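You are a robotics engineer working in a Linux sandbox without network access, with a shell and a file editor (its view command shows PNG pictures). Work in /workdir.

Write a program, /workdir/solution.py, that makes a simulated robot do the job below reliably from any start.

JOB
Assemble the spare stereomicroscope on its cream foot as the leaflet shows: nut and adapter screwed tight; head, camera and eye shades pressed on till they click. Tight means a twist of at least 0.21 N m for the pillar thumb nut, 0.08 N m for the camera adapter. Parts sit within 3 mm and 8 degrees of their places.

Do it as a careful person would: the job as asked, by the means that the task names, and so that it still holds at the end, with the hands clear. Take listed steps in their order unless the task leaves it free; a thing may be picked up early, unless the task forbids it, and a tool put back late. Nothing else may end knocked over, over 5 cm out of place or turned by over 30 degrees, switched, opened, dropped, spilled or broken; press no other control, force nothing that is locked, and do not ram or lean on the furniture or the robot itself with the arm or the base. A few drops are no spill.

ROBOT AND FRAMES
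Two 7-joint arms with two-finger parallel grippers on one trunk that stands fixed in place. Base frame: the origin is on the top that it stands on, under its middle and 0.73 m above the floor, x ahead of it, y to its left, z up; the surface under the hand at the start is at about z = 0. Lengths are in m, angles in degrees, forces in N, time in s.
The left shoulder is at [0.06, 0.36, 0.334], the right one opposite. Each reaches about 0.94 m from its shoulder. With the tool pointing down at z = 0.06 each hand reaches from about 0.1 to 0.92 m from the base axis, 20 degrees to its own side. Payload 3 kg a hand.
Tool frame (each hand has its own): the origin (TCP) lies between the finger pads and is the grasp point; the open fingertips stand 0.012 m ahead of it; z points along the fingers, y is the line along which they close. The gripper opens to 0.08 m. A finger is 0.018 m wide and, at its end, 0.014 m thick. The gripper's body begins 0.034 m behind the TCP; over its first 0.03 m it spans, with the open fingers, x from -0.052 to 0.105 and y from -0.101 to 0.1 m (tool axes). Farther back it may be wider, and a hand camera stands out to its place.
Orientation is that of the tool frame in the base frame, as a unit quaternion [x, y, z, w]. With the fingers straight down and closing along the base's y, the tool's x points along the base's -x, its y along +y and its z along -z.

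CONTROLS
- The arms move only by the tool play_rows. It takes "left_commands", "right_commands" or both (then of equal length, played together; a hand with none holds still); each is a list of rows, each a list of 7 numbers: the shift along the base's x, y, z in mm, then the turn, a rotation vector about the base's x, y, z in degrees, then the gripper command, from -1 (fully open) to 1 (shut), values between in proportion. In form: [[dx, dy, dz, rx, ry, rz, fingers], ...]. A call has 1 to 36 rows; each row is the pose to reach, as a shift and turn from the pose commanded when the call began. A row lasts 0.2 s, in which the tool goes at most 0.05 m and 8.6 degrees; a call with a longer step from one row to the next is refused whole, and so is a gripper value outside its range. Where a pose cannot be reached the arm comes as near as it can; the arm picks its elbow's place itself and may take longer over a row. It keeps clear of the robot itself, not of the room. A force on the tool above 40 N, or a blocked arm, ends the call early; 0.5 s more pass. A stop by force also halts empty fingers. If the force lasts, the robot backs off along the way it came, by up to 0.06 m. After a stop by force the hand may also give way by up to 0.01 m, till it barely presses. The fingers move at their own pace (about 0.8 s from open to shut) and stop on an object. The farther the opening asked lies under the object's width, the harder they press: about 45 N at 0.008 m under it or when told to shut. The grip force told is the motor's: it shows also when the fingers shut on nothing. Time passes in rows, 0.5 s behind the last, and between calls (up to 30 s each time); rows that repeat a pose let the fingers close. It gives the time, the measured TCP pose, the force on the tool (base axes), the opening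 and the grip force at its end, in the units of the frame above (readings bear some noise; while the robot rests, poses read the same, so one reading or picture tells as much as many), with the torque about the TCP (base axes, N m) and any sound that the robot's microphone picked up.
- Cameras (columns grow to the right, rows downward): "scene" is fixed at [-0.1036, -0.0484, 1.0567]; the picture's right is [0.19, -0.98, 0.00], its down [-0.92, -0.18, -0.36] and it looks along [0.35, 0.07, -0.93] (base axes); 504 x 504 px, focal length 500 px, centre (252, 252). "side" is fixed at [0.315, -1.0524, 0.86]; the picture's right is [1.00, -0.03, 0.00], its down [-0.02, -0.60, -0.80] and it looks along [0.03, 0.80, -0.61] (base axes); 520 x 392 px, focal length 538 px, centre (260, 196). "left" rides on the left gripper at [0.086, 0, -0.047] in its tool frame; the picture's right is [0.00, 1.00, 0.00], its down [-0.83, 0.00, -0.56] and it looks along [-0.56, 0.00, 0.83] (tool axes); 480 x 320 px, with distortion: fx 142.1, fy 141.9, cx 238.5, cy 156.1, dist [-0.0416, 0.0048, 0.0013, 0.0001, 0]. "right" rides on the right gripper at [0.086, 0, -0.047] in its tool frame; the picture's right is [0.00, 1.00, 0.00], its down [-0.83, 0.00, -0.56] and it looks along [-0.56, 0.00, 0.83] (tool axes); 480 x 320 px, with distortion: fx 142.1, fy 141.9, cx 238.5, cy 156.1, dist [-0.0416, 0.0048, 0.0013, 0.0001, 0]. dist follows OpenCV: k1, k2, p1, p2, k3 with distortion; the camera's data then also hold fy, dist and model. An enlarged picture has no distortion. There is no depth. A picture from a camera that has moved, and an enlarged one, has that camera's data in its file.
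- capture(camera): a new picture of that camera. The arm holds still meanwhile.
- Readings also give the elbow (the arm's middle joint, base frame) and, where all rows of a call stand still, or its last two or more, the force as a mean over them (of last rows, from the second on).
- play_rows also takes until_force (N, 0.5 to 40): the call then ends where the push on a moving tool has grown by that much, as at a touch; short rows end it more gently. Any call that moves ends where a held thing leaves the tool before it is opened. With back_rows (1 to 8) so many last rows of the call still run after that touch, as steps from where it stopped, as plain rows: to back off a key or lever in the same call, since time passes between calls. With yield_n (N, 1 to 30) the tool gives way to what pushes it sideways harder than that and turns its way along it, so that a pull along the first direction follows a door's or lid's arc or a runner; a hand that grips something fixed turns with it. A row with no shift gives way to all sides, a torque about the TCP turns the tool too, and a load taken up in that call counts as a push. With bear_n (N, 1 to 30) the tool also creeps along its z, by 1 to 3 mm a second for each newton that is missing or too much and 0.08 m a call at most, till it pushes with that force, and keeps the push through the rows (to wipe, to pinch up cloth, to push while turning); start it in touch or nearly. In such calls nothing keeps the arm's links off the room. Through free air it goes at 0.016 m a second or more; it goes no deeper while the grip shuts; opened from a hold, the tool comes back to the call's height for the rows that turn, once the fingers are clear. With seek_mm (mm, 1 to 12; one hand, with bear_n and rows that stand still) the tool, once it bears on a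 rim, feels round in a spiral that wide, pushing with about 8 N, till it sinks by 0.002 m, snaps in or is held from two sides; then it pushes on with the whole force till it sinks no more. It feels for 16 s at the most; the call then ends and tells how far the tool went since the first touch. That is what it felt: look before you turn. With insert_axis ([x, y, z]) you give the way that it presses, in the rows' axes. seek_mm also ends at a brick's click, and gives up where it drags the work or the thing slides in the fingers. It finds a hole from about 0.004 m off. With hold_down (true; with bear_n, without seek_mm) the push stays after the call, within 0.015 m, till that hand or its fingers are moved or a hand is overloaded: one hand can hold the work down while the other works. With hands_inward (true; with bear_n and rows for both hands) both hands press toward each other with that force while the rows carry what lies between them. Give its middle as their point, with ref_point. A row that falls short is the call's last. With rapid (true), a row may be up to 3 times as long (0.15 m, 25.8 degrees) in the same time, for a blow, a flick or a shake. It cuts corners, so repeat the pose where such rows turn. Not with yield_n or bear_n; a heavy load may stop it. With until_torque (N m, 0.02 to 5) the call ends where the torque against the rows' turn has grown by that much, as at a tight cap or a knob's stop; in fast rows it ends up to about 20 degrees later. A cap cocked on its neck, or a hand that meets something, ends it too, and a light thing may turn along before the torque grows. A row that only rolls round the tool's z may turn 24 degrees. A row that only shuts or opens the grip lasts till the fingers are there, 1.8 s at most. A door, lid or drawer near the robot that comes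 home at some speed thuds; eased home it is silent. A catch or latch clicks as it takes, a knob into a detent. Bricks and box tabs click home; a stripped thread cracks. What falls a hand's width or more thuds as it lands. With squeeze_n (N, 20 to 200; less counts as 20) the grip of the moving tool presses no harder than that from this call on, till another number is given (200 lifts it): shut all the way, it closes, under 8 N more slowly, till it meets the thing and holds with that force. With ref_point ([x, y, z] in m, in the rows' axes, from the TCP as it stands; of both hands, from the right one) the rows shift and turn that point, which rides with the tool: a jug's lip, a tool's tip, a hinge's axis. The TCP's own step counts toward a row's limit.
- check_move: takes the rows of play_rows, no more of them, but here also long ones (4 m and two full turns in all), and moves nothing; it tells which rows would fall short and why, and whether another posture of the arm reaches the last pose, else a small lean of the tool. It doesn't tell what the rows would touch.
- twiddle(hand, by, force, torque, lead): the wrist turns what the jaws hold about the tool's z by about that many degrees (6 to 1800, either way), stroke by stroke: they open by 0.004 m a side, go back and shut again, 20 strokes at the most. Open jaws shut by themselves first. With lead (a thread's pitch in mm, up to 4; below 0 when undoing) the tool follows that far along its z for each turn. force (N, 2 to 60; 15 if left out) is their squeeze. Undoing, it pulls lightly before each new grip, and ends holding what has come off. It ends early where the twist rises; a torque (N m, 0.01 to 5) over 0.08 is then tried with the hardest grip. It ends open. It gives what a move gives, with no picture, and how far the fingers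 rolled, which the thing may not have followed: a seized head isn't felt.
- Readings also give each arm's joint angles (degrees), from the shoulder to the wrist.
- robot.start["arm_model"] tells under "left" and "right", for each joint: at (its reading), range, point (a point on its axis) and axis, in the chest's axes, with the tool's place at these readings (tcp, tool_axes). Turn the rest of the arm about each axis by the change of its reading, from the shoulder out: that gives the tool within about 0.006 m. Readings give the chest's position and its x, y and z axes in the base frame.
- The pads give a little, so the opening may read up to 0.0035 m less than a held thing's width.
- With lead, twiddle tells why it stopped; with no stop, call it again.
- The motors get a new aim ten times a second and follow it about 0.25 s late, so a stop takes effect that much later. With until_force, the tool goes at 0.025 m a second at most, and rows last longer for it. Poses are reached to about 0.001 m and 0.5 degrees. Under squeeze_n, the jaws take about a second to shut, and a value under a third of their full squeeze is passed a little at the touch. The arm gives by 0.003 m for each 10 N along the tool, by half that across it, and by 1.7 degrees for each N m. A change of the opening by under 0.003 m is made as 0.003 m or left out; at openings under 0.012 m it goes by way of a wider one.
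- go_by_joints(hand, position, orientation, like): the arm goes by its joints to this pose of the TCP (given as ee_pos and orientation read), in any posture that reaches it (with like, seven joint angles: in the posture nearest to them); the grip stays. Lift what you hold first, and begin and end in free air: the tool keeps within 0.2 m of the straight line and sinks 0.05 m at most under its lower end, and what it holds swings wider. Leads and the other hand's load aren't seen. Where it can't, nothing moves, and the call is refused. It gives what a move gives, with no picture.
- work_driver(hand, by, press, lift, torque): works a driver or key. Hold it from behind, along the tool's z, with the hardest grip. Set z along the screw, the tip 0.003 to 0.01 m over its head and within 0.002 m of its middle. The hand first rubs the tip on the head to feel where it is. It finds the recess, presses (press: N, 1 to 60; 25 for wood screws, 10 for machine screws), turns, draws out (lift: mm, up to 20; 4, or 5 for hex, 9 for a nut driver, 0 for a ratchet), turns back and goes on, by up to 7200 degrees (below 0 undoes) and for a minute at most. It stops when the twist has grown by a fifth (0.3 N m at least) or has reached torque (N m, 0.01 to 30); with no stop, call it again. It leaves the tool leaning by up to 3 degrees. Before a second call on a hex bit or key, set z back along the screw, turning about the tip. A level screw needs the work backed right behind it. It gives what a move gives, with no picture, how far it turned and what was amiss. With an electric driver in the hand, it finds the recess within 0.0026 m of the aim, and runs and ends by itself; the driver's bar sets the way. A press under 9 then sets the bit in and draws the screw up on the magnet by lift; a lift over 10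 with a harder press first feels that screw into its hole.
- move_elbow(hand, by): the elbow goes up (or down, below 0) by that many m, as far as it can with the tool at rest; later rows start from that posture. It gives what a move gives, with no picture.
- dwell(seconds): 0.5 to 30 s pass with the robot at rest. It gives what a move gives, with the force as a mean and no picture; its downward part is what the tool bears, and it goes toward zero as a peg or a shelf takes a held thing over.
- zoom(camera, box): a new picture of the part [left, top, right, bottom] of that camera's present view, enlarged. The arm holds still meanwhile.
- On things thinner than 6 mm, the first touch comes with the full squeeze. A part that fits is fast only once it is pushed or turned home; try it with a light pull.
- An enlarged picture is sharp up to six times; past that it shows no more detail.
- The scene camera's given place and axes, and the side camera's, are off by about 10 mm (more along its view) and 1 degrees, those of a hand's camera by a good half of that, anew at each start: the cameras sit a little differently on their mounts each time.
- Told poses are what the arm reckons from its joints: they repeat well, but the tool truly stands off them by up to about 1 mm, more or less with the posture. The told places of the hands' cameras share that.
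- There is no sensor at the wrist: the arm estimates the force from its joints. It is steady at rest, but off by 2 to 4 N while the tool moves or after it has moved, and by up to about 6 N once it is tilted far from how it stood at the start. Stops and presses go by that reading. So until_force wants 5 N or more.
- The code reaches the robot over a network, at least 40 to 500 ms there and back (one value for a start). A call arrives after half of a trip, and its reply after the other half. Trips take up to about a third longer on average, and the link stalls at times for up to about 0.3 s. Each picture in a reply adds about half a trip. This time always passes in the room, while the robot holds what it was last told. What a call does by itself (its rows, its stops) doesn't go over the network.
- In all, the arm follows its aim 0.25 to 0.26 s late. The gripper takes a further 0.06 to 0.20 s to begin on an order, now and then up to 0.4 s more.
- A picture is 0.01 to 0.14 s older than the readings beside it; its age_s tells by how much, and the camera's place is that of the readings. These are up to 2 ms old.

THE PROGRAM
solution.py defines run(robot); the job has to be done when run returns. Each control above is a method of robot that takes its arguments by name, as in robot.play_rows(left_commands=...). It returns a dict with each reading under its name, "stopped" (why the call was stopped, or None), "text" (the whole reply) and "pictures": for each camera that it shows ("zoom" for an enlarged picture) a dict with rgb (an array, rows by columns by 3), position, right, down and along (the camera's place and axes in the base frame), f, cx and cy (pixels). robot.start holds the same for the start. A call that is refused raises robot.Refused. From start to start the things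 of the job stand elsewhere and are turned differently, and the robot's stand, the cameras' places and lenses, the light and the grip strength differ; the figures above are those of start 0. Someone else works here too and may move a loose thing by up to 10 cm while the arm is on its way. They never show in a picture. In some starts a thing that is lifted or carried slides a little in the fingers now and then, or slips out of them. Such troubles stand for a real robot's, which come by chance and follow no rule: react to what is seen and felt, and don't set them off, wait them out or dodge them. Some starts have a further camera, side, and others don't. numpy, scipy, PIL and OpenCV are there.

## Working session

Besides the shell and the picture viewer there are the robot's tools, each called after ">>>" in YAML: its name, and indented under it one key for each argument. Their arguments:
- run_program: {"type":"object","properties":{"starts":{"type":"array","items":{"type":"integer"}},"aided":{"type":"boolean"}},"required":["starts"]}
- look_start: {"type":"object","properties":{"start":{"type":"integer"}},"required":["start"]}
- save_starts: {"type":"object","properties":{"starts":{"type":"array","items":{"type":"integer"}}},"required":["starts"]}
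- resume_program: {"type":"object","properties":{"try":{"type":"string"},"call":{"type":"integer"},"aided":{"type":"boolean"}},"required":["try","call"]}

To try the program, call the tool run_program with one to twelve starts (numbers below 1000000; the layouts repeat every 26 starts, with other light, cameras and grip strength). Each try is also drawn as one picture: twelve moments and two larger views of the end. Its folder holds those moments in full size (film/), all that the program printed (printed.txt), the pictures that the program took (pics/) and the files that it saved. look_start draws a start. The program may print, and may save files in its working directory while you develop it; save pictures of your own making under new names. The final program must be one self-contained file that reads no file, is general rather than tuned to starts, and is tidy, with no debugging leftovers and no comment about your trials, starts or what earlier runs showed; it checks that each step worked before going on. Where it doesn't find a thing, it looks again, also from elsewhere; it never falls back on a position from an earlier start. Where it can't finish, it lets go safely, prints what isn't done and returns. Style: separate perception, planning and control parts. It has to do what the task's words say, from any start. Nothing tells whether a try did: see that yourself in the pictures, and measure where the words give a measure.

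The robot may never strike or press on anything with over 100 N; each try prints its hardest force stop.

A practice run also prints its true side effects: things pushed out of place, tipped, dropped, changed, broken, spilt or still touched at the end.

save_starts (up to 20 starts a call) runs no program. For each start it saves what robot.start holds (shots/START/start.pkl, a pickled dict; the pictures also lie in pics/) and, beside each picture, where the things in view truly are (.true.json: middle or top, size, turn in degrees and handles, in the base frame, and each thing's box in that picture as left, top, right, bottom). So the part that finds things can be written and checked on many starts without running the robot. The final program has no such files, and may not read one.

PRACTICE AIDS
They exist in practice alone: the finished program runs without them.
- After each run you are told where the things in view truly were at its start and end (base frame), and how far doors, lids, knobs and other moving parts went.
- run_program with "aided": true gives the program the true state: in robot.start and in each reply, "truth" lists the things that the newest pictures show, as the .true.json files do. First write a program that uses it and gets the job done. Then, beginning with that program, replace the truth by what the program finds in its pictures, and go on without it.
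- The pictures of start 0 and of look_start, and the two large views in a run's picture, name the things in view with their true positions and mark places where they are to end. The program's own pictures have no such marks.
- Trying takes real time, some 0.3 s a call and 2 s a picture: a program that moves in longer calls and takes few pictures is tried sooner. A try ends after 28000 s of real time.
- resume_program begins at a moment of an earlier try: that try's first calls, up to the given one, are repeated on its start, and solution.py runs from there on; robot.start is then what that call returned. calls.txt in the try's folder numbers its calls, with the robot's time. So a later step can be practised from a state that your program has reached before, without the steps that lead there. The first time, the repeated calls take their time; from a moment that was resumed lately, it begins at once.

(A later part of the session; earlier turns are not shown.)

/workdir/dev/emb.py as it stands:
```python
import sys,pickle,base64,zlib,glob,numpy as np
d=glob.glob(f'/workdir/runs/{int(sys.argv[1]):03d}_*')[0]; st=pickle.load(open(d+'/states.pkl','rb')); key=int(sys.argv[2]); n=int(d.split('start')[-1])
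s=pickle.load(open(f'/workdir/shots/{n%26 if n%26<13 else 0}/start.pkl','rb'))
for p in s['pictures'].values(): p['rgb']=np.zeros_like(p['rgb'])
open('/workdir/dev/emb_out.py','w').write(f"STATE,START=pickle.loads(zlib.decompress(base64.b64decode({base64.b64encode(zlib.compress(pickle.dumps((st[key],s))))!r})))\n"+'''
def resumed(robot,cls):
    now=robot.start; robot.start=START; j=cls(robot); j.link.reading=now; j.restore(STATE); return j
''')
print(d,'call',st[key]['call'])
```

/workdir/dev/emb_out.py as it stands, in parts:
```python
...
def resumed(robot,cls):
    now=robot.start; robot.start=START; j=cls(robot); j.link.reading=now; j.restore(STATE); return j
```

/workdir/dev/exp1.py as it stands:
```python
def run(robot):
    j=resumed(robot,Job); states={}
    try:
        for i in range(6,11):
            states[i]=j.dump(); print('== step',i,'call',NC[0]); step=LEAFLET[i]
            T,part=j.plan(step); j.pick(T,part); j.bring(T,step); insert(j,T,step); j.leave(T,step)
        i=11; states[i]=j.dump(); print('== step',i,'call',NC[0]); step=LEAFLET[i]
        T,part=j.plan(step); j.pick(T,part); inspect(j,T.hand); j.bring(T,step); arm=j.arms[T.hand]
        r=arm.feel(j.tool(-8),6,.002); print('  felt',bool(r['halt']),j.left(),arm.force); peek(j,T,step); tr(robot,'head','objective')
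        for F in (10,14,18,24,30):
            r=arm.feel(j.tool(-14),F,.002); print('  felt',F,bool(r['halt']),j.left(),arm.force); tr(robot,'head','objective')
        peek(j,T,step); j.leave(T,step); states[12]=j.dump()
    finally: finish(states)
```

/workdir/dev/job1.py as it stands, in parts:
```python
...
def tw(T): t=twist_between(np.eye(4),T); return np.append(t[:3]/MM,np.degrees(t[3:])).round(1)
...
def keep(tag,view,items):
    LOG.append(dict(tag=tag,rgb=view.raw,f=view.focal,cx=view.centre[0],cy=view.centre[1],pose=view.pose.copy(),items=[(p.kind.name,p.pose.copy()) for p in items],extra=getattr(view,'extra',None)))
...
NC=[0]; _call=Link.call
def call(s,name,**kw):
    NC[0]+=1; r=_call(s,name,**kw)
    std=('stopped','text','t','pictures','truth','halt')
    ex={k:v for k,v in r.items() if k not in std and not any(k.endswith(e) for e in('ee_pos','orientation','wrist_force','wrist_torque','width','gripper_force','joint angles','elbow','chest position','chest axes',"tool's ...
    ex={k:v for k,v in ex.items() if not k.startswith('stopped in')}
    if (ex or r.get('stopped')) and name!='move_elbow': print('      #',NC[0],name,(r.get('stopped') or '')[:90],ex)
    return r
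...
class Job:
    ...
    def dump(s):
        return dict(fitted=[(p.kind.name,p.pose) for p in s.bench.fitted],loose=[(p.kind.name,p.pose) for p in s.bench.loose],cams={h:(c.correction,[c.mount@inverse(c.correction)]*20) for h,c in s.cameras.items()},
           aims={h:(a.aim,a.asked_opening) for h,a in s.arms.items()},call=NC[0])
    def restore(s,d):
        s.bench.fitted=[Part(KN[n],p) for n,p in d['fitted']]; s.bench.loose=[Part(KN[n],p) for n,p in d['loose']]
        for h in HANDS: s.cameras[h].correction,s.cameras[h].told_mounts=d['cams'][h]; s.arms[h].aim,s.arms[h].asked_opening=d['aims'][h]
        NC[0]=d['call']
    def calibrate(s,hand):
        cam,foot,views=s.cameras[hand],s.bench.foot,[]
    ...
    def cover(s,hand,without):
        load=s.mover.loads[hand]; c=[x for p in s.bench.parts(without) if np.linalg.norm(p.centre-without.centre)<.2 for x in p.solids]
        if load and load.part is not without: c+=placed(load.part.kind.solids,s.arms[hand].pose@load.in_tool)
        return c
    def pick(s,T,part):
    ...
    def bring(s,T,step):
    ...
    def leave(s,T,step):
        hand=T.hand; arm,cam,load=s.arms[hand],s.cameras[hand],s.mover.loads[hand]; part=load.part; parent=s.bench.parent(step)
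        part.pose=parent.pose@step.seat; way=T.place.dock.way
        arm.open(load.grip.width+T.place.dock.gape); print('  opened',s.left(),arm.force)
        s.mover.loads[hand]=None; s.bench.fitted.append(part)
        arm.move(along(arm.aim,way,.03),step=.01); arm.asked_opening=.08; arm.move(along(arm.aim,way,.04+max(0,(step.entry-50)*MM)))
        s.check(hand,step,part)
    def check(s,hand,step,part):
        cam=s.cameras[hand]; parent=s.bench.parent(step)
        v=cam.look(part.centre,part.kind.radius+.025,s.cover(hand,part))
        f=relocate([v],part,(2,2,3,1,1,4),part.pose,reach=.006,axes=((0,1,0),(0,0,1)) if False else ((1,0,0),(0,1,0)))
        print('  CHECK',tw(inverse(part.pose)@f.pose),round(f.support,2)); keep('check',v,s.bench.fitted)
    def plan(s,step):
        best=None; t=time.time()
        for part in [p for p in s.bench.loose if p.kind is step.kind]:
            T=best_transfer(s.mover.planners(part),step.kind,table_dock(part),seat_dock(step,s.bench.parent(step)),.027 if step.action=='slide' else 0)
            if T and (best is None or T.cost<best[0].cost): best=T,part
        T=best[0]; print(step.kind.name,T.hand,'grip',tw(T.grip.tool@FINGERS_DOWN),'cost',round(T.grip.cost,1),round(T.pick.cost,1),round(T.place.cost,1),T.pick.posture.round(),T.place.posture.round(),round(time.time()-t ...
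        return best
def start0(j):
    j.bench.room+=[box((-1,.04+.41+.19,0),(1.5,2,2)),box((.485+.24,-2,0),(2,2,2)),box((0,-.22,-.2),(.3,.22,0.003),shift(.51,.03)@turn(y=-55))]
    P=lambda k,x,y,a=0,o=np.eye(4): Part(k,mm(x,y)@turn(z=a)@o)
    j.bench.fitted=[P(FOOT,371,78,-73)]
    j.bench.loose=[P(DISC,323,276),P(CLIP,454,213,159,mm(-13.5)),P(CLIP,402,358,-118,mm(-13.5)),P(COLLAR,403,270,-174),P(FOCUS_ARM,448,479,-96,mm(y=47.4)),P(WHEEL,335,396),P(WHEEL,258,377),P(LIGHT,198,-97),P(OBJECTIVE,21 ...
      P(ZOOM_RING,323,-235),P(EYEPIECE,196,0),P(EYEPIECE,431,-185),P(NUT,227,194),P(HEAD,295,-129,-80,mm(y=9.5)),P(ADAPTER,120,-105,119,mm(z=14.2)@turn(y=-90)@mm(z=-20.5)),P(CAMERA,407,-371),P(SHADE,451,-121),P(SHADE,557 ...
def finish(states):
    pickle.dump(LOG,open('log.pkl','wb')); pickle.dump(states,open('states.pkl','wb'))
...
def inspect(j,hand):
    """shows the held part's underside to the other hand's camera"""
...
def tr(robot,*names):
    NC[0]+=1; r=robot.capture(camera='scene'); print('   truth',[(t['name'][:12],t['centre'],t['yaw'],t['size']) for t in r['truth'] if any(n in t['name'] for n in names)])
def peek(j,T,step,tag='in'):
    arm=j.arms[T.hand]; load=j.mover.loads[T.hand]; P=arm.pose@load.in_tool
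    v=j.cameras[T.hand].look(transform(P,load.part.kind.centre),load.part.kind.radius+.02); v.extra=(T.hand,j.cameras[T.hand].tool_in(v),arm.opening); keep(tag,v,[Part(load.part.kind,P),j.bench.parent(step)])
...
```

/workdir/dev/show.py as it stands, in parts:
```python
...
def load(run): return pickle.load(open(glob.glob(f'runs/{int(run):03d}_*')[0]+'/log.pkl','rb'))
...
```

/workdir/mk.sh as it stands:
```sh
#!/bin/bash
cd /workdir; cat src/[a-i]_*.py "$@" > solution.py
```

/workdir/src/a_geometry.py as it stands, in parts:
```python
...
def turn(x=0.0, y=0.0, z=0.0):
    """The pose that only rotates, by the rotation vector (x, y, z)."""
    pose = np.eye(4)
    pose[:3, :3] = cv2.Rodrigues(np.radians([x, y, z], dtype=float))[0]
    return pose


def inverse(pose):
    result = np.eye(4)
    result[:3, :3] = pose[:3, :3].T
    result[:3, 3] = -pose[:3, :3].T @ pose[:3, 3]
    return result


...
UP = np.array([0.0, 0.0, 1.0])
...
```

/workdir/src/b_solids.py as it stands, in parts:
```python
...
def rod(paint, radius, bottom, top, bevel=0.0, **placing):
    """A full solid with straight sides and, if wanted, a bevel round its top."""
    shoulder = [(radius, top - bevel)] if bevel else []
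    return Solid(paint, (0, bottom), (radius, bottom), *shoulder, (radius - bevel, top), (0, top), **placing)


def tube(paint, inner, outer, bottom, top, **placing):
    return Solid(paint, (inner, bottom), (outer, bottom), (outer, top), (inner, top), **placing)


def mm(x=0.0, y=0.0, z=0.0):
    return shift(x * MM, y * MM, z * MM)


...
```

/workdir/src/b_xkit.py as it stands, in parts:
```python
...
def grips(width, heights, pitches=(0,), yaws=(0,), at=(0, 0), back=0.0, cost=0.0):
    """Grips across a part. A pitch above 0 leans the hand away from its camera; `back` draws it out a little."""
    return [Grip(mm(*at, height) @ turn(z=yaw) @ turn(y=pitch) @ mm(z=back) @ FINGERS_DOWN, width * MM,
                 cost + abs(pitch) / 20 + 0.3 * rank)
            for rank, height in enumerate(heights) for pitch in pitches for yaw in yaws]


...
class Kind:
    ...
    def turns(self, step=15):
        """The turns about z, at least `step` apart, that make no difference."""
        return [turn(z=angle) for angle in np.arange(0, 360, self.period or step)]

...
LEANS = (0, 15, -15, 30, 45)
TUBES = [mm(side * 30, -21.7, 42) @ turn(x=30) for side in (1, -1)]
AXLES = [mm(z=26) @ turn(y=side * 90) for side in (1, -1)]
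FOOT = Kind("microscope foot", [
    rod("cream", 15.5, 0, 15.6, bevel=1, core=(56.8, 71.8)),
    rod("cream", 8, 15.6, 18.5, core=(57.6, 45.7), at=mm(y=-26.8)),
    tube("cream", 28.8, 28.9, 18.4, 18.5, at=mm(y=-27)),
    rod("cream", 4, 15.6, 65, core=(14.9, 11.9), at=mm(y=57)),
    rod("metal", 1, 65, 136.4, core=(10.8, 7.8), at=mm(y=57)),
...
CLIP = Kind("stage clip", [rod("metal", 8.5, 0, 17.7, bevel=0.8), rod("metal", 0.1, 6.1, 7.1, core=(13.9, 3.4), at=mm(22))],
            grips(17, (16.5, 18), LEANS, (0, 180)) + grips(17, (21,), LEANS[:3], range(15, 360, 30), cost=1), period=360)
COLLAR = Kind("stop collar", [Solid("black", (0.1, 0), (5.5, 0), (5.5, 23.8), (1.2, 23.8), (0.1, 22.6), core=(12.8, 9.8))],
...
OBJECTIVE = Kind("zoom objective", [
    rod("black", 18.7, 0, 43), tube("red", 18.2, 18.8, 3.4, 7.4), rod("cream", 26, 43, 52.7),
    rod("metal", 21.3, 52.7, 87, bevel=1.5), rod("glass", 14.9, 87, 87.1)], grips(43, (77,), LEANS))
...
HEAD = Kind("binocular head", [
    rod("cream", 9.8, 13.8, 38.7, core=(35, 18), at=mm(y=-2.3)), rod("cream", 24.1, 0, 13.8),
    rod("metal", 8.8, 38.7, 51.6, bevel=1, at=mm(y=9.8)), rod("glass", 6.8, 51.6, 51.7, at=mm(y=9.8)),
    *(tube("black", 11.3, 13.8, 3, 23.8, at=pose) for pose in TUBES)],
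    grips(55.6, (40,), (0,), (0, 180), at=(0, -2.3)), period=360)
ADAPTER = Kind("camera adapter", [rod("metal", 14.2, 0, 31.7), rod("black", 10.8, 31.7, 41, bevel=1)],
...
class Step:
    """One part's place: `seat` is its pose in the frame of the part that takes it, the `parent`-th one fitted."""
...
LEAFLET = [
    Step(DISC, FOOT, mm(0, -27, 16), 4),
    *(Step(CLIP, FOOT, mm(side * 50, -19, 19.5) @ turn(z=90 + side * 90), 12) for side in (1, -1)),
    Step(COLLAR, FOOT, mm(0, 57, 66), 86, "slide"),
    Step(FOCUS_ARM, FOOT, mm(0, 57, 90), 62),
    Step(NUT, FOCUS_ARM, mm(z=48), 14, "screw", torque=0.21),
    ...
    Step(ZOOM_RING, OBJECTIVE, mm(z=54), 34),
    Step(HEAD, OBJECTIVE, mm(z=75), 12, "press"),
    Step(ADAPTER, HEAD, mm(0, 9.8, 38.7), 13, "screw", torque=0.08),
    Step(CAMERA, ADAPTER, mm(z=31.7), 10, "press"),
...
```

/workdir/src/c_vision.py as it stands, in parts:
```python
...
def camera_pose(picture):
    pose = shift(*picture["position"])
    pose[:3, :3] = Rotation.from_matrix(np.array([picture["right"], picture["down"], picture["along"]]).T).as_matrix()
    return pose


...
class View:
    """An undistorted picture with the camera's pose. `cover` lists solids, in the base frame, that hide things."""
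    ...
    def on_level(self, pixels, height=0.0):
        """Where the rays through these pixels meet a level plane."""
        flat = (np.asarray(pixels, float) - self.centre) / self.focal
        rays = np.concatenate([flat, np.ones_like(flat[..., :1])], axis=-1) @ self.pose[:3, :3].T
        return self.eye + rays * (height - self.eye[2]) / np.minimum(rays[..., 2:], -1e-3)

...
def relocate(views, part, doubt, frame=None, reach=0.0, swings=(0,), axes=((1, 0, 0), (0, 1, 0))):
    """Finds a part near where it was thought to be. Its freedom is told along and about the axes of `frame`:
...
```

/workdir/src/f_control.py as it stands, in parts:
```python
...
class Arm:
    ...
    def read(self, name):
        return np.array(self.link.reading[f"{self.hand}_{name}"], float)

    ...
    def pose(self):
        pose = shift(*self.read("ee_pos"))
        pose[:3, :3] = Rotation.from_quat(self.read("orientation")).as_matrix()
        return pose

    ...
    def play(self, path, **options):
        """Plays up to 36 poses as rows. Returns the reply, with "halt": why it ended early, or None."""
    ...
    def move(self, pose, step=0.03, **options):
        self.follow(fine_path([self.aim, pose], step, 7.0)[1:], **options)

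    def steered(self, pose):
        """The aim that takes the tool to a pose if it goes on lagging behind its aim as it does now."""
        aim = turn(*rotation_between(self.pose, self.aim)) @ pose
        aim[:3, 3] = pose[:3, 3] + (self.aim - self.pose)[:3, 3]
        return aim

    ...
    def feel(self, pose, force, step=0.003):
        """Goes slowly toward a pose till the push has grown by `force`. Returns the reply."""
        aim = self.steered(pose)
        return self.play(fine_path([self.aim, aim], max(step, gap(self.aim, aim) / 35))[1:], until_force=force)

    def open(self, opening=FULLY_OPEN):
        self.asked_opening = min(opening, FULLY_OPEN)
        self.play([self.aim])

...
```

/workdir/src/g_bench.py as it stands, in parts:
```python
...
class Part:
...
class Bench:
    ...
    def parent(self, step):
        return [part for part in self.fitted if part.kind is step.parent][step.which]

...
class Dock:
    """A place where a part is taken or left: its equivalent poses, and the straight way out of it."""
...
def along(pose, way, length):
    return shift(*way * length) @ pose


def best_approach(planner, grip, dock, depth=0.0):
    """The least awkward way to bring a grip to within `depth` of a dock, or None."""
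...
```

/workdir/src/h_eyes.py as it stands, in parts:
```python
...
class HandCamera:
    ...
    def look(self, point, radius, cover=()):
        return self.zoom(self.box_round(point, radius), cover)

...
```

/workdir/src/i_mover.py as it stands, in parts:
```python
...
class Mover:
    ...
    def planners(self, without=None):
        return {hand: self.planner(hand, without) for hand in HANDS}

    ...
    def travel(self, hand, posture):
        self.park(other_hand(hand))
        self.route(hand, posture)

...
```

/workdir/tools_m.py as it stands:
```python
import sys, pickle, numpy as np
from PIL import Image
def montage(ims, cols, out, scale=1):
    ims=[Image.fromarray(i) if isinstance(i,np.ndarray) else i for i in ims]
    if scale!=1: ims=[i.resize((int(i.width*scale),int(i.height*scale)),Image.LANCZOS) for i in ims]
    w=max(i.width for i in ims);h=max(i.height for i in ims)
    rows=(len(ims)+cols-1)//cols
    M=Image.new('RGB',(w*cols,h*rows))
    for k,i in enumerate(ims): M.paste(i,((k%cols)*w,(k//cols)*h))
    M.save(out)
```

View /workdir/m.png

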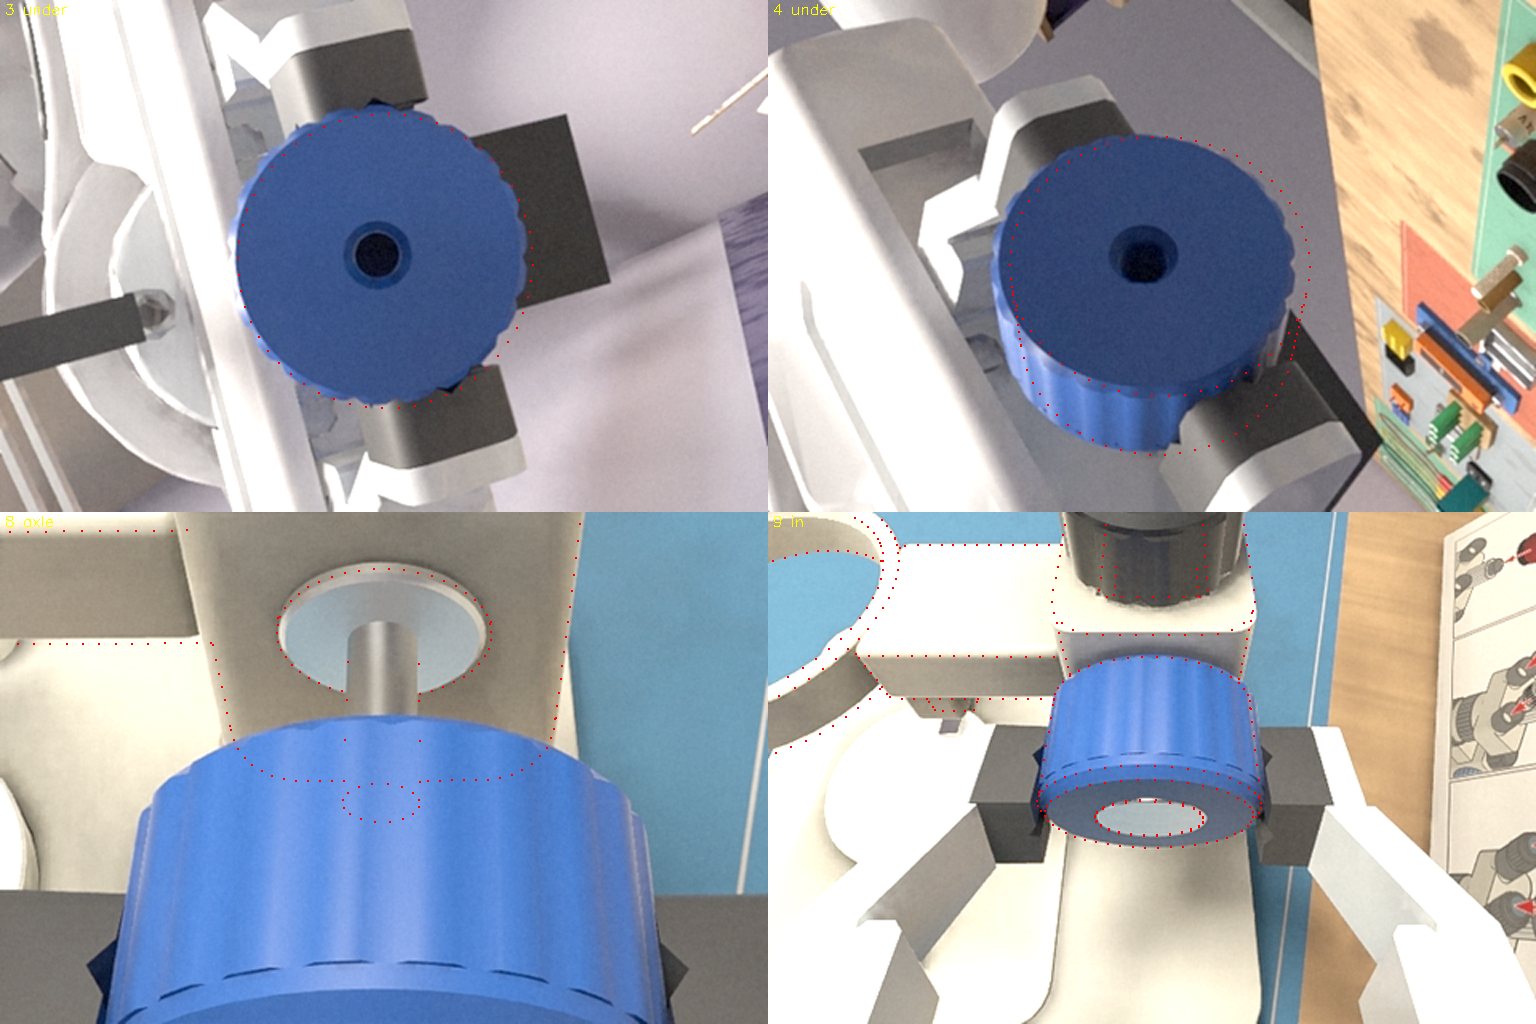

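```bash
cd /workdir && ls runs/018*/ runs/018*/film; tail -3 runs/018*/calls.txt | cut -c1-300
```

```text
runs/018_start0/:
calls.txt
film
film.png
log.pkl
pics
printed.txt
solution.py
states.pkl

runs/018_start0/film:
00_481s.png
01_481s.png
02_481s.png
03_511s.png
04_511s.png
05_511s.png
06_511s.png
07_511s.png
08_511s.png
09_511s.png
10_511s.png
11_511s.png
212 497.0 s zoom
213 504.1 s play_rows
214 510.8 s play_rows
```

View /workdir/runs/018_start0/film.png

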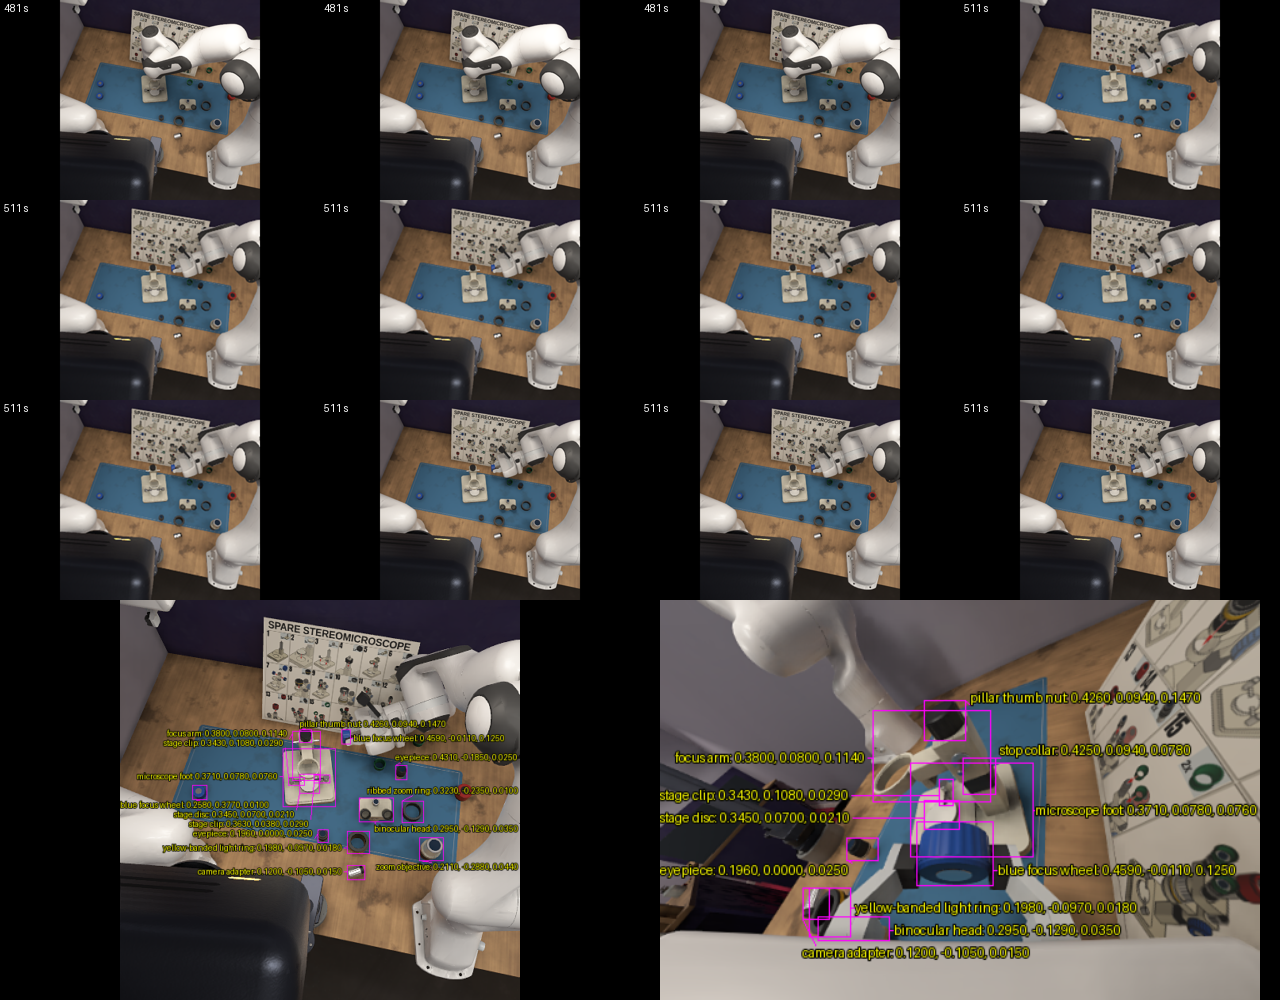

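```bash
cd /workdir && cat > dev/t.py <<'E'
exec(open('/workdir/dev/show.py').read().split("if __name__")[0])
import json
def pic(path):
    d=json.load(open(path+'.json')); d['rgb']=np.array(Image.open(path+'.png').convert('RGB')); return d
p=pic('runs/002_start0/pics/003_zoom'); print({k:v for k,v in p.items() if k!='rgb'})
v=View(p,camera_pose(p))
print(v.on_level([[13,346],[390,441],[0,377],[504,486]]))
E
python dev/t.py; ls runs/003_start0/pics runs/004_start2/pics | tr '\n' ' '
```

```text
{'position': [-0.1036, -0.0484, 1.0567], 'right': [0.1887, -0.982, 0.0], 'down': [-0.9163, -0.1761, -0.3597], 'along': [0.3532, 0.0679, -0.9331], 'f': 1144.6, 'cx': 187.9, 'cy': 577.3, 'age_s': 0.123}
[[ 0.52  0.26  0.  ]
 [ 0.48 -0.15  0.  ]
 [ 0.48  0.27  0.  ]
 [ 0.46 -0.27  0.  ]]
runs/003_start0/pics: 000_left.json 000_left.png 000_right.json 000_right.png 000_scene.json 000_scene.png 000_side.json 000_side.png 003_left.json 003_left.png 008_zoom.json 008_zoom.png 013_zoom.json 013_zoom.png 018_zoom.json 018_zoom.png 022_zoom.json 022_zoom.png 027_zoom.json 027_zoom.png 032_zoom.json 032_zoom.png 037_zoom.json 037_zoom.png 044_zoom.json 044_zoom.png 049_zoom.json 049_zoom.png 054_zoom.json 054_zoom.png 058_zoom.json 058_zoom.png 063_zoom.json 063_zoom.png 068_zoom.json 068_zoom.png 073_zoom.json 073_zoom.png 078_zoom.json 078_zoom.png  runs/004_start2/pics: 000_left.json 000_left.png 000_right.json 000_right.png 000_scene.json 000_scene.png 000_side.json 000_side.png 005_zoom.json 005_zoom.png 006_zoom.json 006_zoom.png 007_zoom.json 007_zoom.png 008_zoom.json 008_zoom.png 016_zoom.json 016_zoom.png 019_zoom.json 019_zoom.png 034_zoom.json 034_zoom.png 036_zoom.json 036_zoom.png 051_zoom.json 051_zoom.png 054_zoom.json 054_zoom.png 071_zoom.json 071_zoom.png 073_zoom.json 073_zoom.png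 090_zoom.json 090_zoom.png 092_zoom.json 092_zoom.png 107_zoom.json 107_zoom.png 109_zoom.json 109_zoom.png 124_zoom.json 124_zoom.png 126_zoom.json 126_zoom.png 
```

```bash
cd /workdir && sed -i 's/shift(.51,.03)@turn(y=-55))\]/shift(.50,.05)@turn(z=-5)@turn(y=-55))]/' dev/job1.py && python - <<'E'
p='/workdir/dev/job1.py'; s=open(p).read()
s=s.replace("        NC[0]=d['call']\n","        NC[0]=d['call']; f,l=s.bench.fitted,s.bench.loose; start0(s); s.bench.fitted,s.bench.loose=f,l\n")
open(p,'w').write(s)
E
./mk.sh dev/job1.py dev/emb_out.py dev/exp1.py
```

```text
(no output)
```

>>> resume_program:
  try: "012_start0"
  call: 203
  aided: true

```text
start 0: the program ran to its end; ended at 722 s after 146 calls; force stops 0; side effects: none; picture: runs/019_start0/film.png
truly, at the start (base frame, m): microscope foot middle [0.371, 0.078, 0.076], turned -73.0 degrees; stage disc middle [0.323, 0.276, 0.005], turned 160.0 degrees; stage clip middle [0.454, 0.213, 0.009], turned 159.0 degrees; stage clip middle [0.402, 0.358, 0.009], turned -118.0 degrees; stop collar middle [0.403, 0.27, 0.012], turned -174.0 degrees; focus arm middle [0.448, 0.479, 0.024], turned -96.0 degrees; blue focus wheel middle [0.335, 0.396, 0.01], turned 88.0 degrees; blue focus wheel middle [0.258, 0.377, 0.01], turned 79.0 degrees; yellow-banded light ring middle [0.198, -0.097, 0.018], turned 168.0 degrees; zoom objective middle [0.211, -0.288, 0.044], turned 174.0 degrees; ribbed zoom ring middle [0.323, -0.235, 0.01], turned -22.0 degrees; eyepiece middle [0.196, 0.0, 0.025], turned 167.0 degrees; eyepiece middle [0.431, -0.185, 0.025], turned -43.0 degrees; pillar thumb nut middle [0.227, 0.194, 0.01], turned 163.0 degrees; binocular head middle [0.295, -0.129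, 0.035], turned -80.0 degrees; camera adapter middle [0.12, -0.105, 0.015], turned 119.0 degrees
truly, at the end (base frame, m): microscope foot middle [0.372, 0.079, 0.076], turned -73.0 degrees; stage disc middle [0.346, 0.07, 0.021], turned -168.0 degrees; stage clip middle [0.343, 0.108, 0.029], turned -72.0 degrees; stage clip middle [0.364, 0.038, 0.029], turned 107.0 degrees; stop collar middle [0.426, 0.095, 0.078], turned -73.0 degrees; focus arm middle [0.38, 0.081, 0.114], turned -73.0 degrees; blue focus wheel middle [0.436, 0.065, 0.116], turned -163.0 degrees; blue focus wheel middle [0.417, 0.126, 0.116], turned 17.0 degrees; yellow-banded light ring middle [0.346, 0.07, 0.12], turned 179.0 degrees; zoom objective middle [0.346, 0.071, 0.138], turned 111.0 degrees; ribbed zoom ring middle [0.346, 0.071, 0.158], turned 96.0 degrees; eyepiece middle [0.196, 0.0, 0.025], turned 167.0 degrees; eyepiece middle [0.431, -0.185, 0.025], turned -43.0 degrees; pillar thumb nut middle [0.426, 0.095, 0.147], turned 85.0 degrees; binocular head middle [0.339, 0.069, 0.203], turned -77.0 degrees; camera adapter middle [0.12, -0.105, 0.015], turned 119.0 degrees
.7  2.4 -0.5]
  in hand loose [-1.1 -0.6  1.4 -0.   0.1 -0.2] 0.67 tight [-0.4 -0.3  0.8  0.   0.2 -0. ] 0.55
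  parent1 [ 1.  -0.9 -0.2 -0.  -0.  -0. ] 0.81
  in hand loose [-1.2 -0.6  1.4 -0.3  0.2 -0.1] 0.64 tight [-0.5 -0.5  1.   0.1  0.1  0. ] 0.53
  parent2 [ 0.  -0.1 -0.1 -0.  -0.   0. ] 0.81
  at 9 [-0.  -0.3 20.9 -0.2  0.2 -0.1] [-0.2  2.1 -4.8]
  at 4 [ 0.3  0.4 16.6  0.3 -0.3  0.3] [ 1.7  1.2 -4.1]
      # 332 play_rows stopped in row 4 (left hand): the force on the tool changed by as much as was asked; the c {}
  felt True [ 0.2  0.6 15.   0.3 -0.3  0.3] [ 1.1  1.5 -3.7]
   truth [('zoom objecti', [0.346, 0.07, 0.138], 111.0, [0.051, 0.051, 0.088]), ('binocular he', [0.336, 0.065, 0.217], -76.0, [0.09, 0.071, 0.07])]
      # 335 play_rows stopped in row 4 (left hand): the force on the tool changed by as much as was asked; the c {}
  felt 10 True [-0.   0.6 14.7  0.5  0.2  0.2] [ 0.9  1.7 -3.5]
   truth [('zoom objecti', [0.346, 0.07, 0.138], 111.0, [0.051, 0.051, 0.088]), ('binocular he', [0.336, 0.065, 0.216], -77.0, [0.09, 0.071, 0.07])]
      # 337 play_rows stopped in row 5 (left hand): the force on the tool changed by as much as was asked; the c {}
  felt 14 True [ 0.1  0.3 14.6  0.4 -0.1  0.3] [-0.1  1.4 -2.9]
   truth [('zoom objecti', [0.346, 0.07, 0.138], 111.0, [0.051, 0.051, 0.088]), ('binocular he', [0.336, 0.065, 0.216], -76.0, [0.09, 0.071, 0.07])]
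      # 339 play_rows stopped in row 6 (left hand): the force on the tool changed by as much as was asked; the c {}
  felt 18 True [ 0.1  0.2 14.1  0.3  0.1 -0.2] [ 0.5  1.  -3.4]
   truth [('zoom objecti', [0.345, 0.07, 0.138], 111.0, [0.051, 0.051, 0.088]), ('binocular he', [0.336, 0.065, 0.216], -77.0, [0.09, 0.071, 0.07])]
      # 341 play_rows stopped in row 13 (left hand): the force on the tool changed by as much as was asked; the  {'heard': 'snap'}
  felt 24 True [ 0.4  2.   2.4  0.2 -0.3 -0. ] [ 4.6  3.  -3.6]
   truth [('zoom objecti', [0.345, 0.069, 0.139], 111.0, [0.051, 0.051, 0.088]), ('binocular he', [0.338, 0.066, 0.204], -77.0, [0.09, 0.071, 0.07])]
      # 343 play_rows stopped in row 9 (left hand): the force on the tool changed by as much as was asked; the c {}
  felt 30 True [ 0.4  1.9  2.3  0.2 -0.4 -0. ] [ 5.2  1.1 -2.5]
   truth [('zoom objecti', [0.345, 0.069, 0.139], 111.0, [0.051, 0.051, 0.088]), ('binocular he', [0.338, 0.066, 0.204], -77.0, [0.09, 0.071, 0.07])]
  opened [ 0.4  2.1  2.3  0.3 -0.5 -0. ] [0.  1.1 0.7]
  CHECK [-1.8  3.6  1.   0.  -0.1 -0.5] 0.66
```

```bash
cd /workdir && grep -E "==|felt|sought|CHECK|#|grip" runs/019*/printed.txt | head -38| cut -c1-200; python dev/show.py 19 under,in,check -6: 3 1.3
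```

```text
== step 6 call 203
focus wheel left grip [ 0.  0. 18.  0. 45.  0.] cost 2.2 0.0 1.0 [  1.   7.  -6. 147.  -3.  70.  -3.] [  55.   40.   -3.   94.  -24.   87. -185.] 1.1 s
      # 221 play_rows stopped in row 6 (left hand): the force on the tool changed by as much as was asked; the c {}
  felt True [-0.8 -0.1 13.7  0.3  0.1  0.1] [2.  1.8 1. ]
      # 222 play_rows stopped in row 2 (left hand): it sank and bears again, or is held from two sides; the comm {'the left tool went since the first touch': [-0.0032, 0.0154, -0.001]}
  sought [-1.8 -1.2 -2.3  0.4  0.3  0.1] [ 1.1  2.  -0.6]
  CHECK [ 1.6  1.5 -0.8  0.2 -0.2  0. ] 0.74
== step 7 call 226
focus wheel left grip [ 0.  0. 18.  0. 45.  0.] cost 2.2 0.2 0.2 [  2.  -3.  -5. 162.  -3.  66.  -1.] [ -2.  18.   1. 143.  60.  77. -95.] 0.5 s
      # 243 play_rows stopped in row 9 (left hand): the force on the tool changed by as much as was asked; the c {}
  felt True [ 0.4 -0.1  7.4 -0.1  0.2 -0.1] [-1.1 -1.4  1. ]
      # 244 play_rows stopped in row 2 (left hand): it sank and bears again, or is held from two sides; the comm {'the left tool went since the first touch': [0.0003, -0.0001, 0.0004]}
  sought [ 0.7 -0.1  7.2  0.4  0.3 -0.2] [ 1.  -1.7 -0.5]
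  CHECK [-0.1  0.5  6.2  0.3 -0.2  0. ] 0.71
== step 8 call 248
light ring left grip [ 0.  0. 35.  0.  0.  0.] cost 0.0 0.3 0.0 [ 69.   8.   4. 142.  -1.  30.  29.] [ 50. -13.  -4. 152.  -1.  41.  19.] 0.1 s
      # 264 play_rows stopped in row 16 (left hand): the force on the tool changed by as much as was asked; the  {}
  felt True [ 0.2  0.6 -0.2  0.1 -0.1  0.1] [0.6 2.5 2.2]
  CHECK [ 0.3 -0.2 -1.1 -0.  -0.1 -0. ] 0.69
== step 9 call 268
zoom objective left grip [ 0.  0. 77.  0. 30.  0.] cost 1.5 0.8 0.0 [72. 41. -2. 81. 26. 78. 45.] [ 45.  -4.   6. 130. -12.  81. -21.] 0.2 s
      # 284 play_rows stopped in row 26 (left hand): the force on the tool changed by as much as was asked; the  {}
  felt True [ 0.4  0.9 -0.2  0.1 -0.  -0.3] [ 0.1  2.5 -0.8]
  CHECK [ 0.7  0.  -1.  -0.1  0.4  0. ] 0.8
== step 10 call 288
zoom ring left grip [ 0.  0. 18.  0.  0.  0.] cost 0.0 0.7 0.3 [ 66.  33.  -0. 104.   0.  42. -39.] [ 47. -19.  -1. 150.  -1.  48.  59.] 0.1 s
      # 304 play_rows stopped in row 21 (left hand): the force on the tool changed by as much as was asked; the  {}
  felt True [ 0.2  0.1  0.9 -0.  -0.  -0.2] [0.4 2.6 0.9]
  CHECK [-0.6 -0.7  1.   0.3 -0.  -0. ] 0.69
== step 11 call 308
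binocular head left grip [ 0.  -2.3 40.   0.   0.   0. ] cost 0.0 0.0 0.0 [ 65.  16.  -2. 129.   1.  35. -17.] [ 46. -21.  -0. 149.  -0.  52. -31.] 0.0 s
      # 332 play_rows stopped in row 4 (left hand): the force on the tool changed by as much as was asked; the c {}
  felt True [ 0.2  0.6 15.   0.3 -0.3  0.3] [ 1.1  1.5 -3.7]
      # 335 play_rows stopped in row 4 (left hand): the force on the tool changed by as much as was asked; the c {}
  felt 10 True [-0.   0.6 14.7  0.5  0.2  0.2] [ 0.9  1.7 -3.5]
      # 337 play_rows stopped in row 5 (left hand): the force on the tool changed by as much as was asked; the c {}
  felt 14 True [ 0.1  0.3 14.6  0.4 -0.1  0.3] [-0.1  1.4 -2.9]
      # 339 play_rows stopped in row 6 (left hand): the force on the tool changed by as much as was asked; the c {}
46 6
```

View /workdir/m.png

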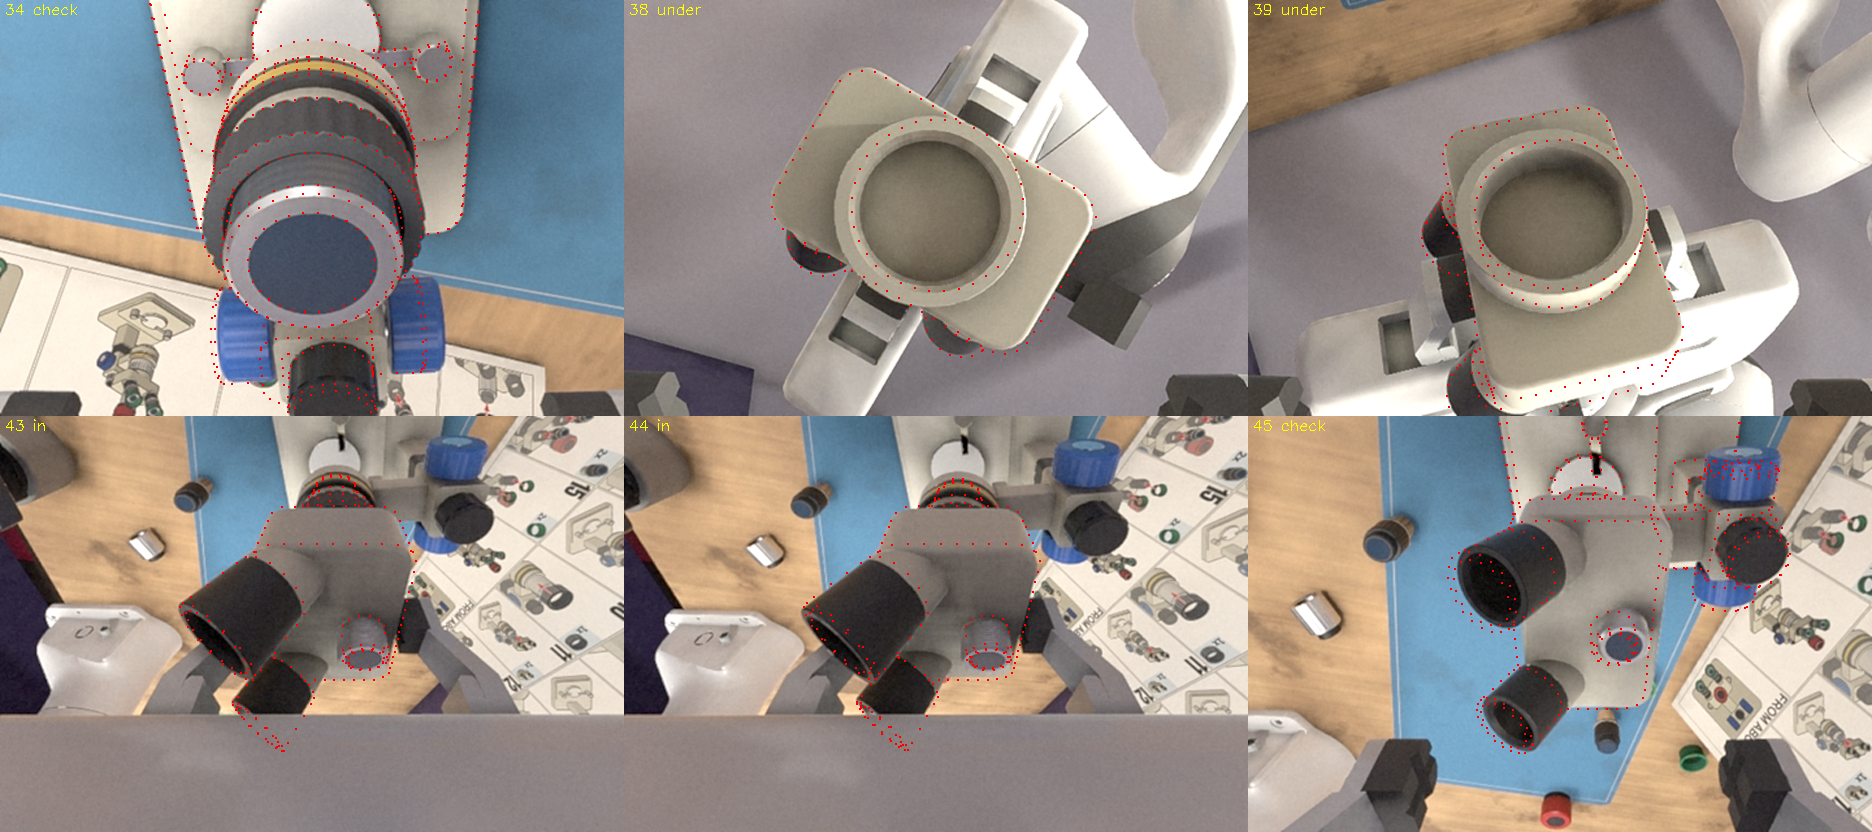

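```bash
cd /workdir && python - <<'E'
p='src/b_xkit.py'; s=open(p).read()
s=s.replace('mm(side * 30, -21.7, 42)','mm(side * 30, -19.4, 42)').replace('core=(35, 18), at=mm(y=-2.3)), rod("cream", 24.1, 0, 13.8)','core=(35, 18)), tube("cream", 22, 26, 0, 13.8)').replace('at=mm(y=9.8)','at=mm(y=12.1)').replace('(0, 180), at=(0, -2.3))','(0, 180))')
s=s.replace('Step(HEAD, OBJECTIVE, mm(z=75), 12','Step(HEAD, OBJECTIVE, mm(z=74), 14').replace('mm(0, 9.8, 38.7), 13','mm(0, 12.1, 38.7), 13')
open(p,'w').write(s)
p='dev/job1.py'; s=open(p).read()
s=s.replace("P(HEAD,295,-129,-80,mm(y=9.5))","P(HEAD,295,-129,-80,mm(y=7.2))")
s+='''
def nominal(j,x,y,a,head=0):
    n=len(j.bench.fitted); j.bench.fitted=[Part(FOOT,mm(x,y)@turn(z=a))]
    for st in LEAFLET[:n-1]: j.bench.fitted.append(Part(st.kind,j.bench.parent(st).pose@st.seat@turn(z=head*(st.kind is HEAD))))
def regrip(j,step,part,height):
    ADG=grips(28.5,(height,))[0]
    dock=Dock([part.pose@t for t in part.kind.turns()],part.pose[:3,2],.06,.012); best=None
    for h,pl in j.mover.planners(part).items():
        a=best_approach(pl,ADG,dock)
        if a and (best is None or a.cost<best[1].cost): best=h,a
    h,a=best; arm,cam=j.arms[h],j.cameras[h]; arm.asked_opening=.0405; j.mover.travel(h,a.posture)
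    v=cam.look(part.centre,part.kind.radius+.02,j.cover(h,part)); f=relocate([v],part,(2,2,1,1,1,1),reach=.004)
    print('  regrip look',h,tw(inverse(part.pose)@f.pose),round(f.support,2)); part.pose=f.pose; keep('regrip',v,[part])
    tool=part.pose@part.kind.turns()[a.choice]@ADG.tool
    arm.move(along(tool,dock.way,.035)); arm.move(arm.steered(along(tool,dock.way,.025))); arm.move(arm.steered(tool),step=.01); return h,tool
'''
open(p,'w').write(s)
E
cat > dev/exp1.py <<'E'
def run(robot):
    j=resumed(robot,Job); states={}; nominal(j,372,79,-73,-4)
    try:
        i=12; step=LEAFLET[i]
        T,part=j.plan(step); j.pick(T,part); inspect(j,T.hand); j.bring(T,step); arm=j.arms[T.hand]
        r=arm.feel(j.tool(-4),6,.002); print('  felt',bool(r['halt']),j.left(),arm.force); peek(j,T,step); tr(robot,'head','adapter')
        if j.left()[2]>9.5:
            r=arm.play([arm.aim]*2,bear_n=8,seek_mm=3,insert_axis=list(-T.place.dock.way)); print('  sought',j.left(),arm.force); tr(robot,'head','adapter')
        h0=j.left()[2]; j.leave(T,step); tr(robot,'head','adapter'); part.pose=part.pose@mm(z=h0); states[0]=j.dump()
        h,tool=regrip(j,step,part,27); arm=j.arms[h]
        for k in range(10):
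            r=j.link.call('twiddle',hand=h,by=360,force=25,torque=.13,lead=1.0); arm.aim=arm.pose; print('  tw',tw(inverse(tool)@arm.pose)); tr(robot,'head','adapter','objective')
            if r['stopped']: break
        states[1]=j.dump()
        arm.open(.05); arm.move(along(arm.aim,UP,.06)); j.check(h,step,part)
    finally: finish(states)
E
python dev/emb.py 19 12; ./mk.sh dev/job1.py dev/emb_out.py dev/exp1.py; tail -2 runs/019*/calls.txt
```

```text
/workdir/runs/019_start0 call 349
348 721.3 s play_rows
349 721.4 s zoom
```

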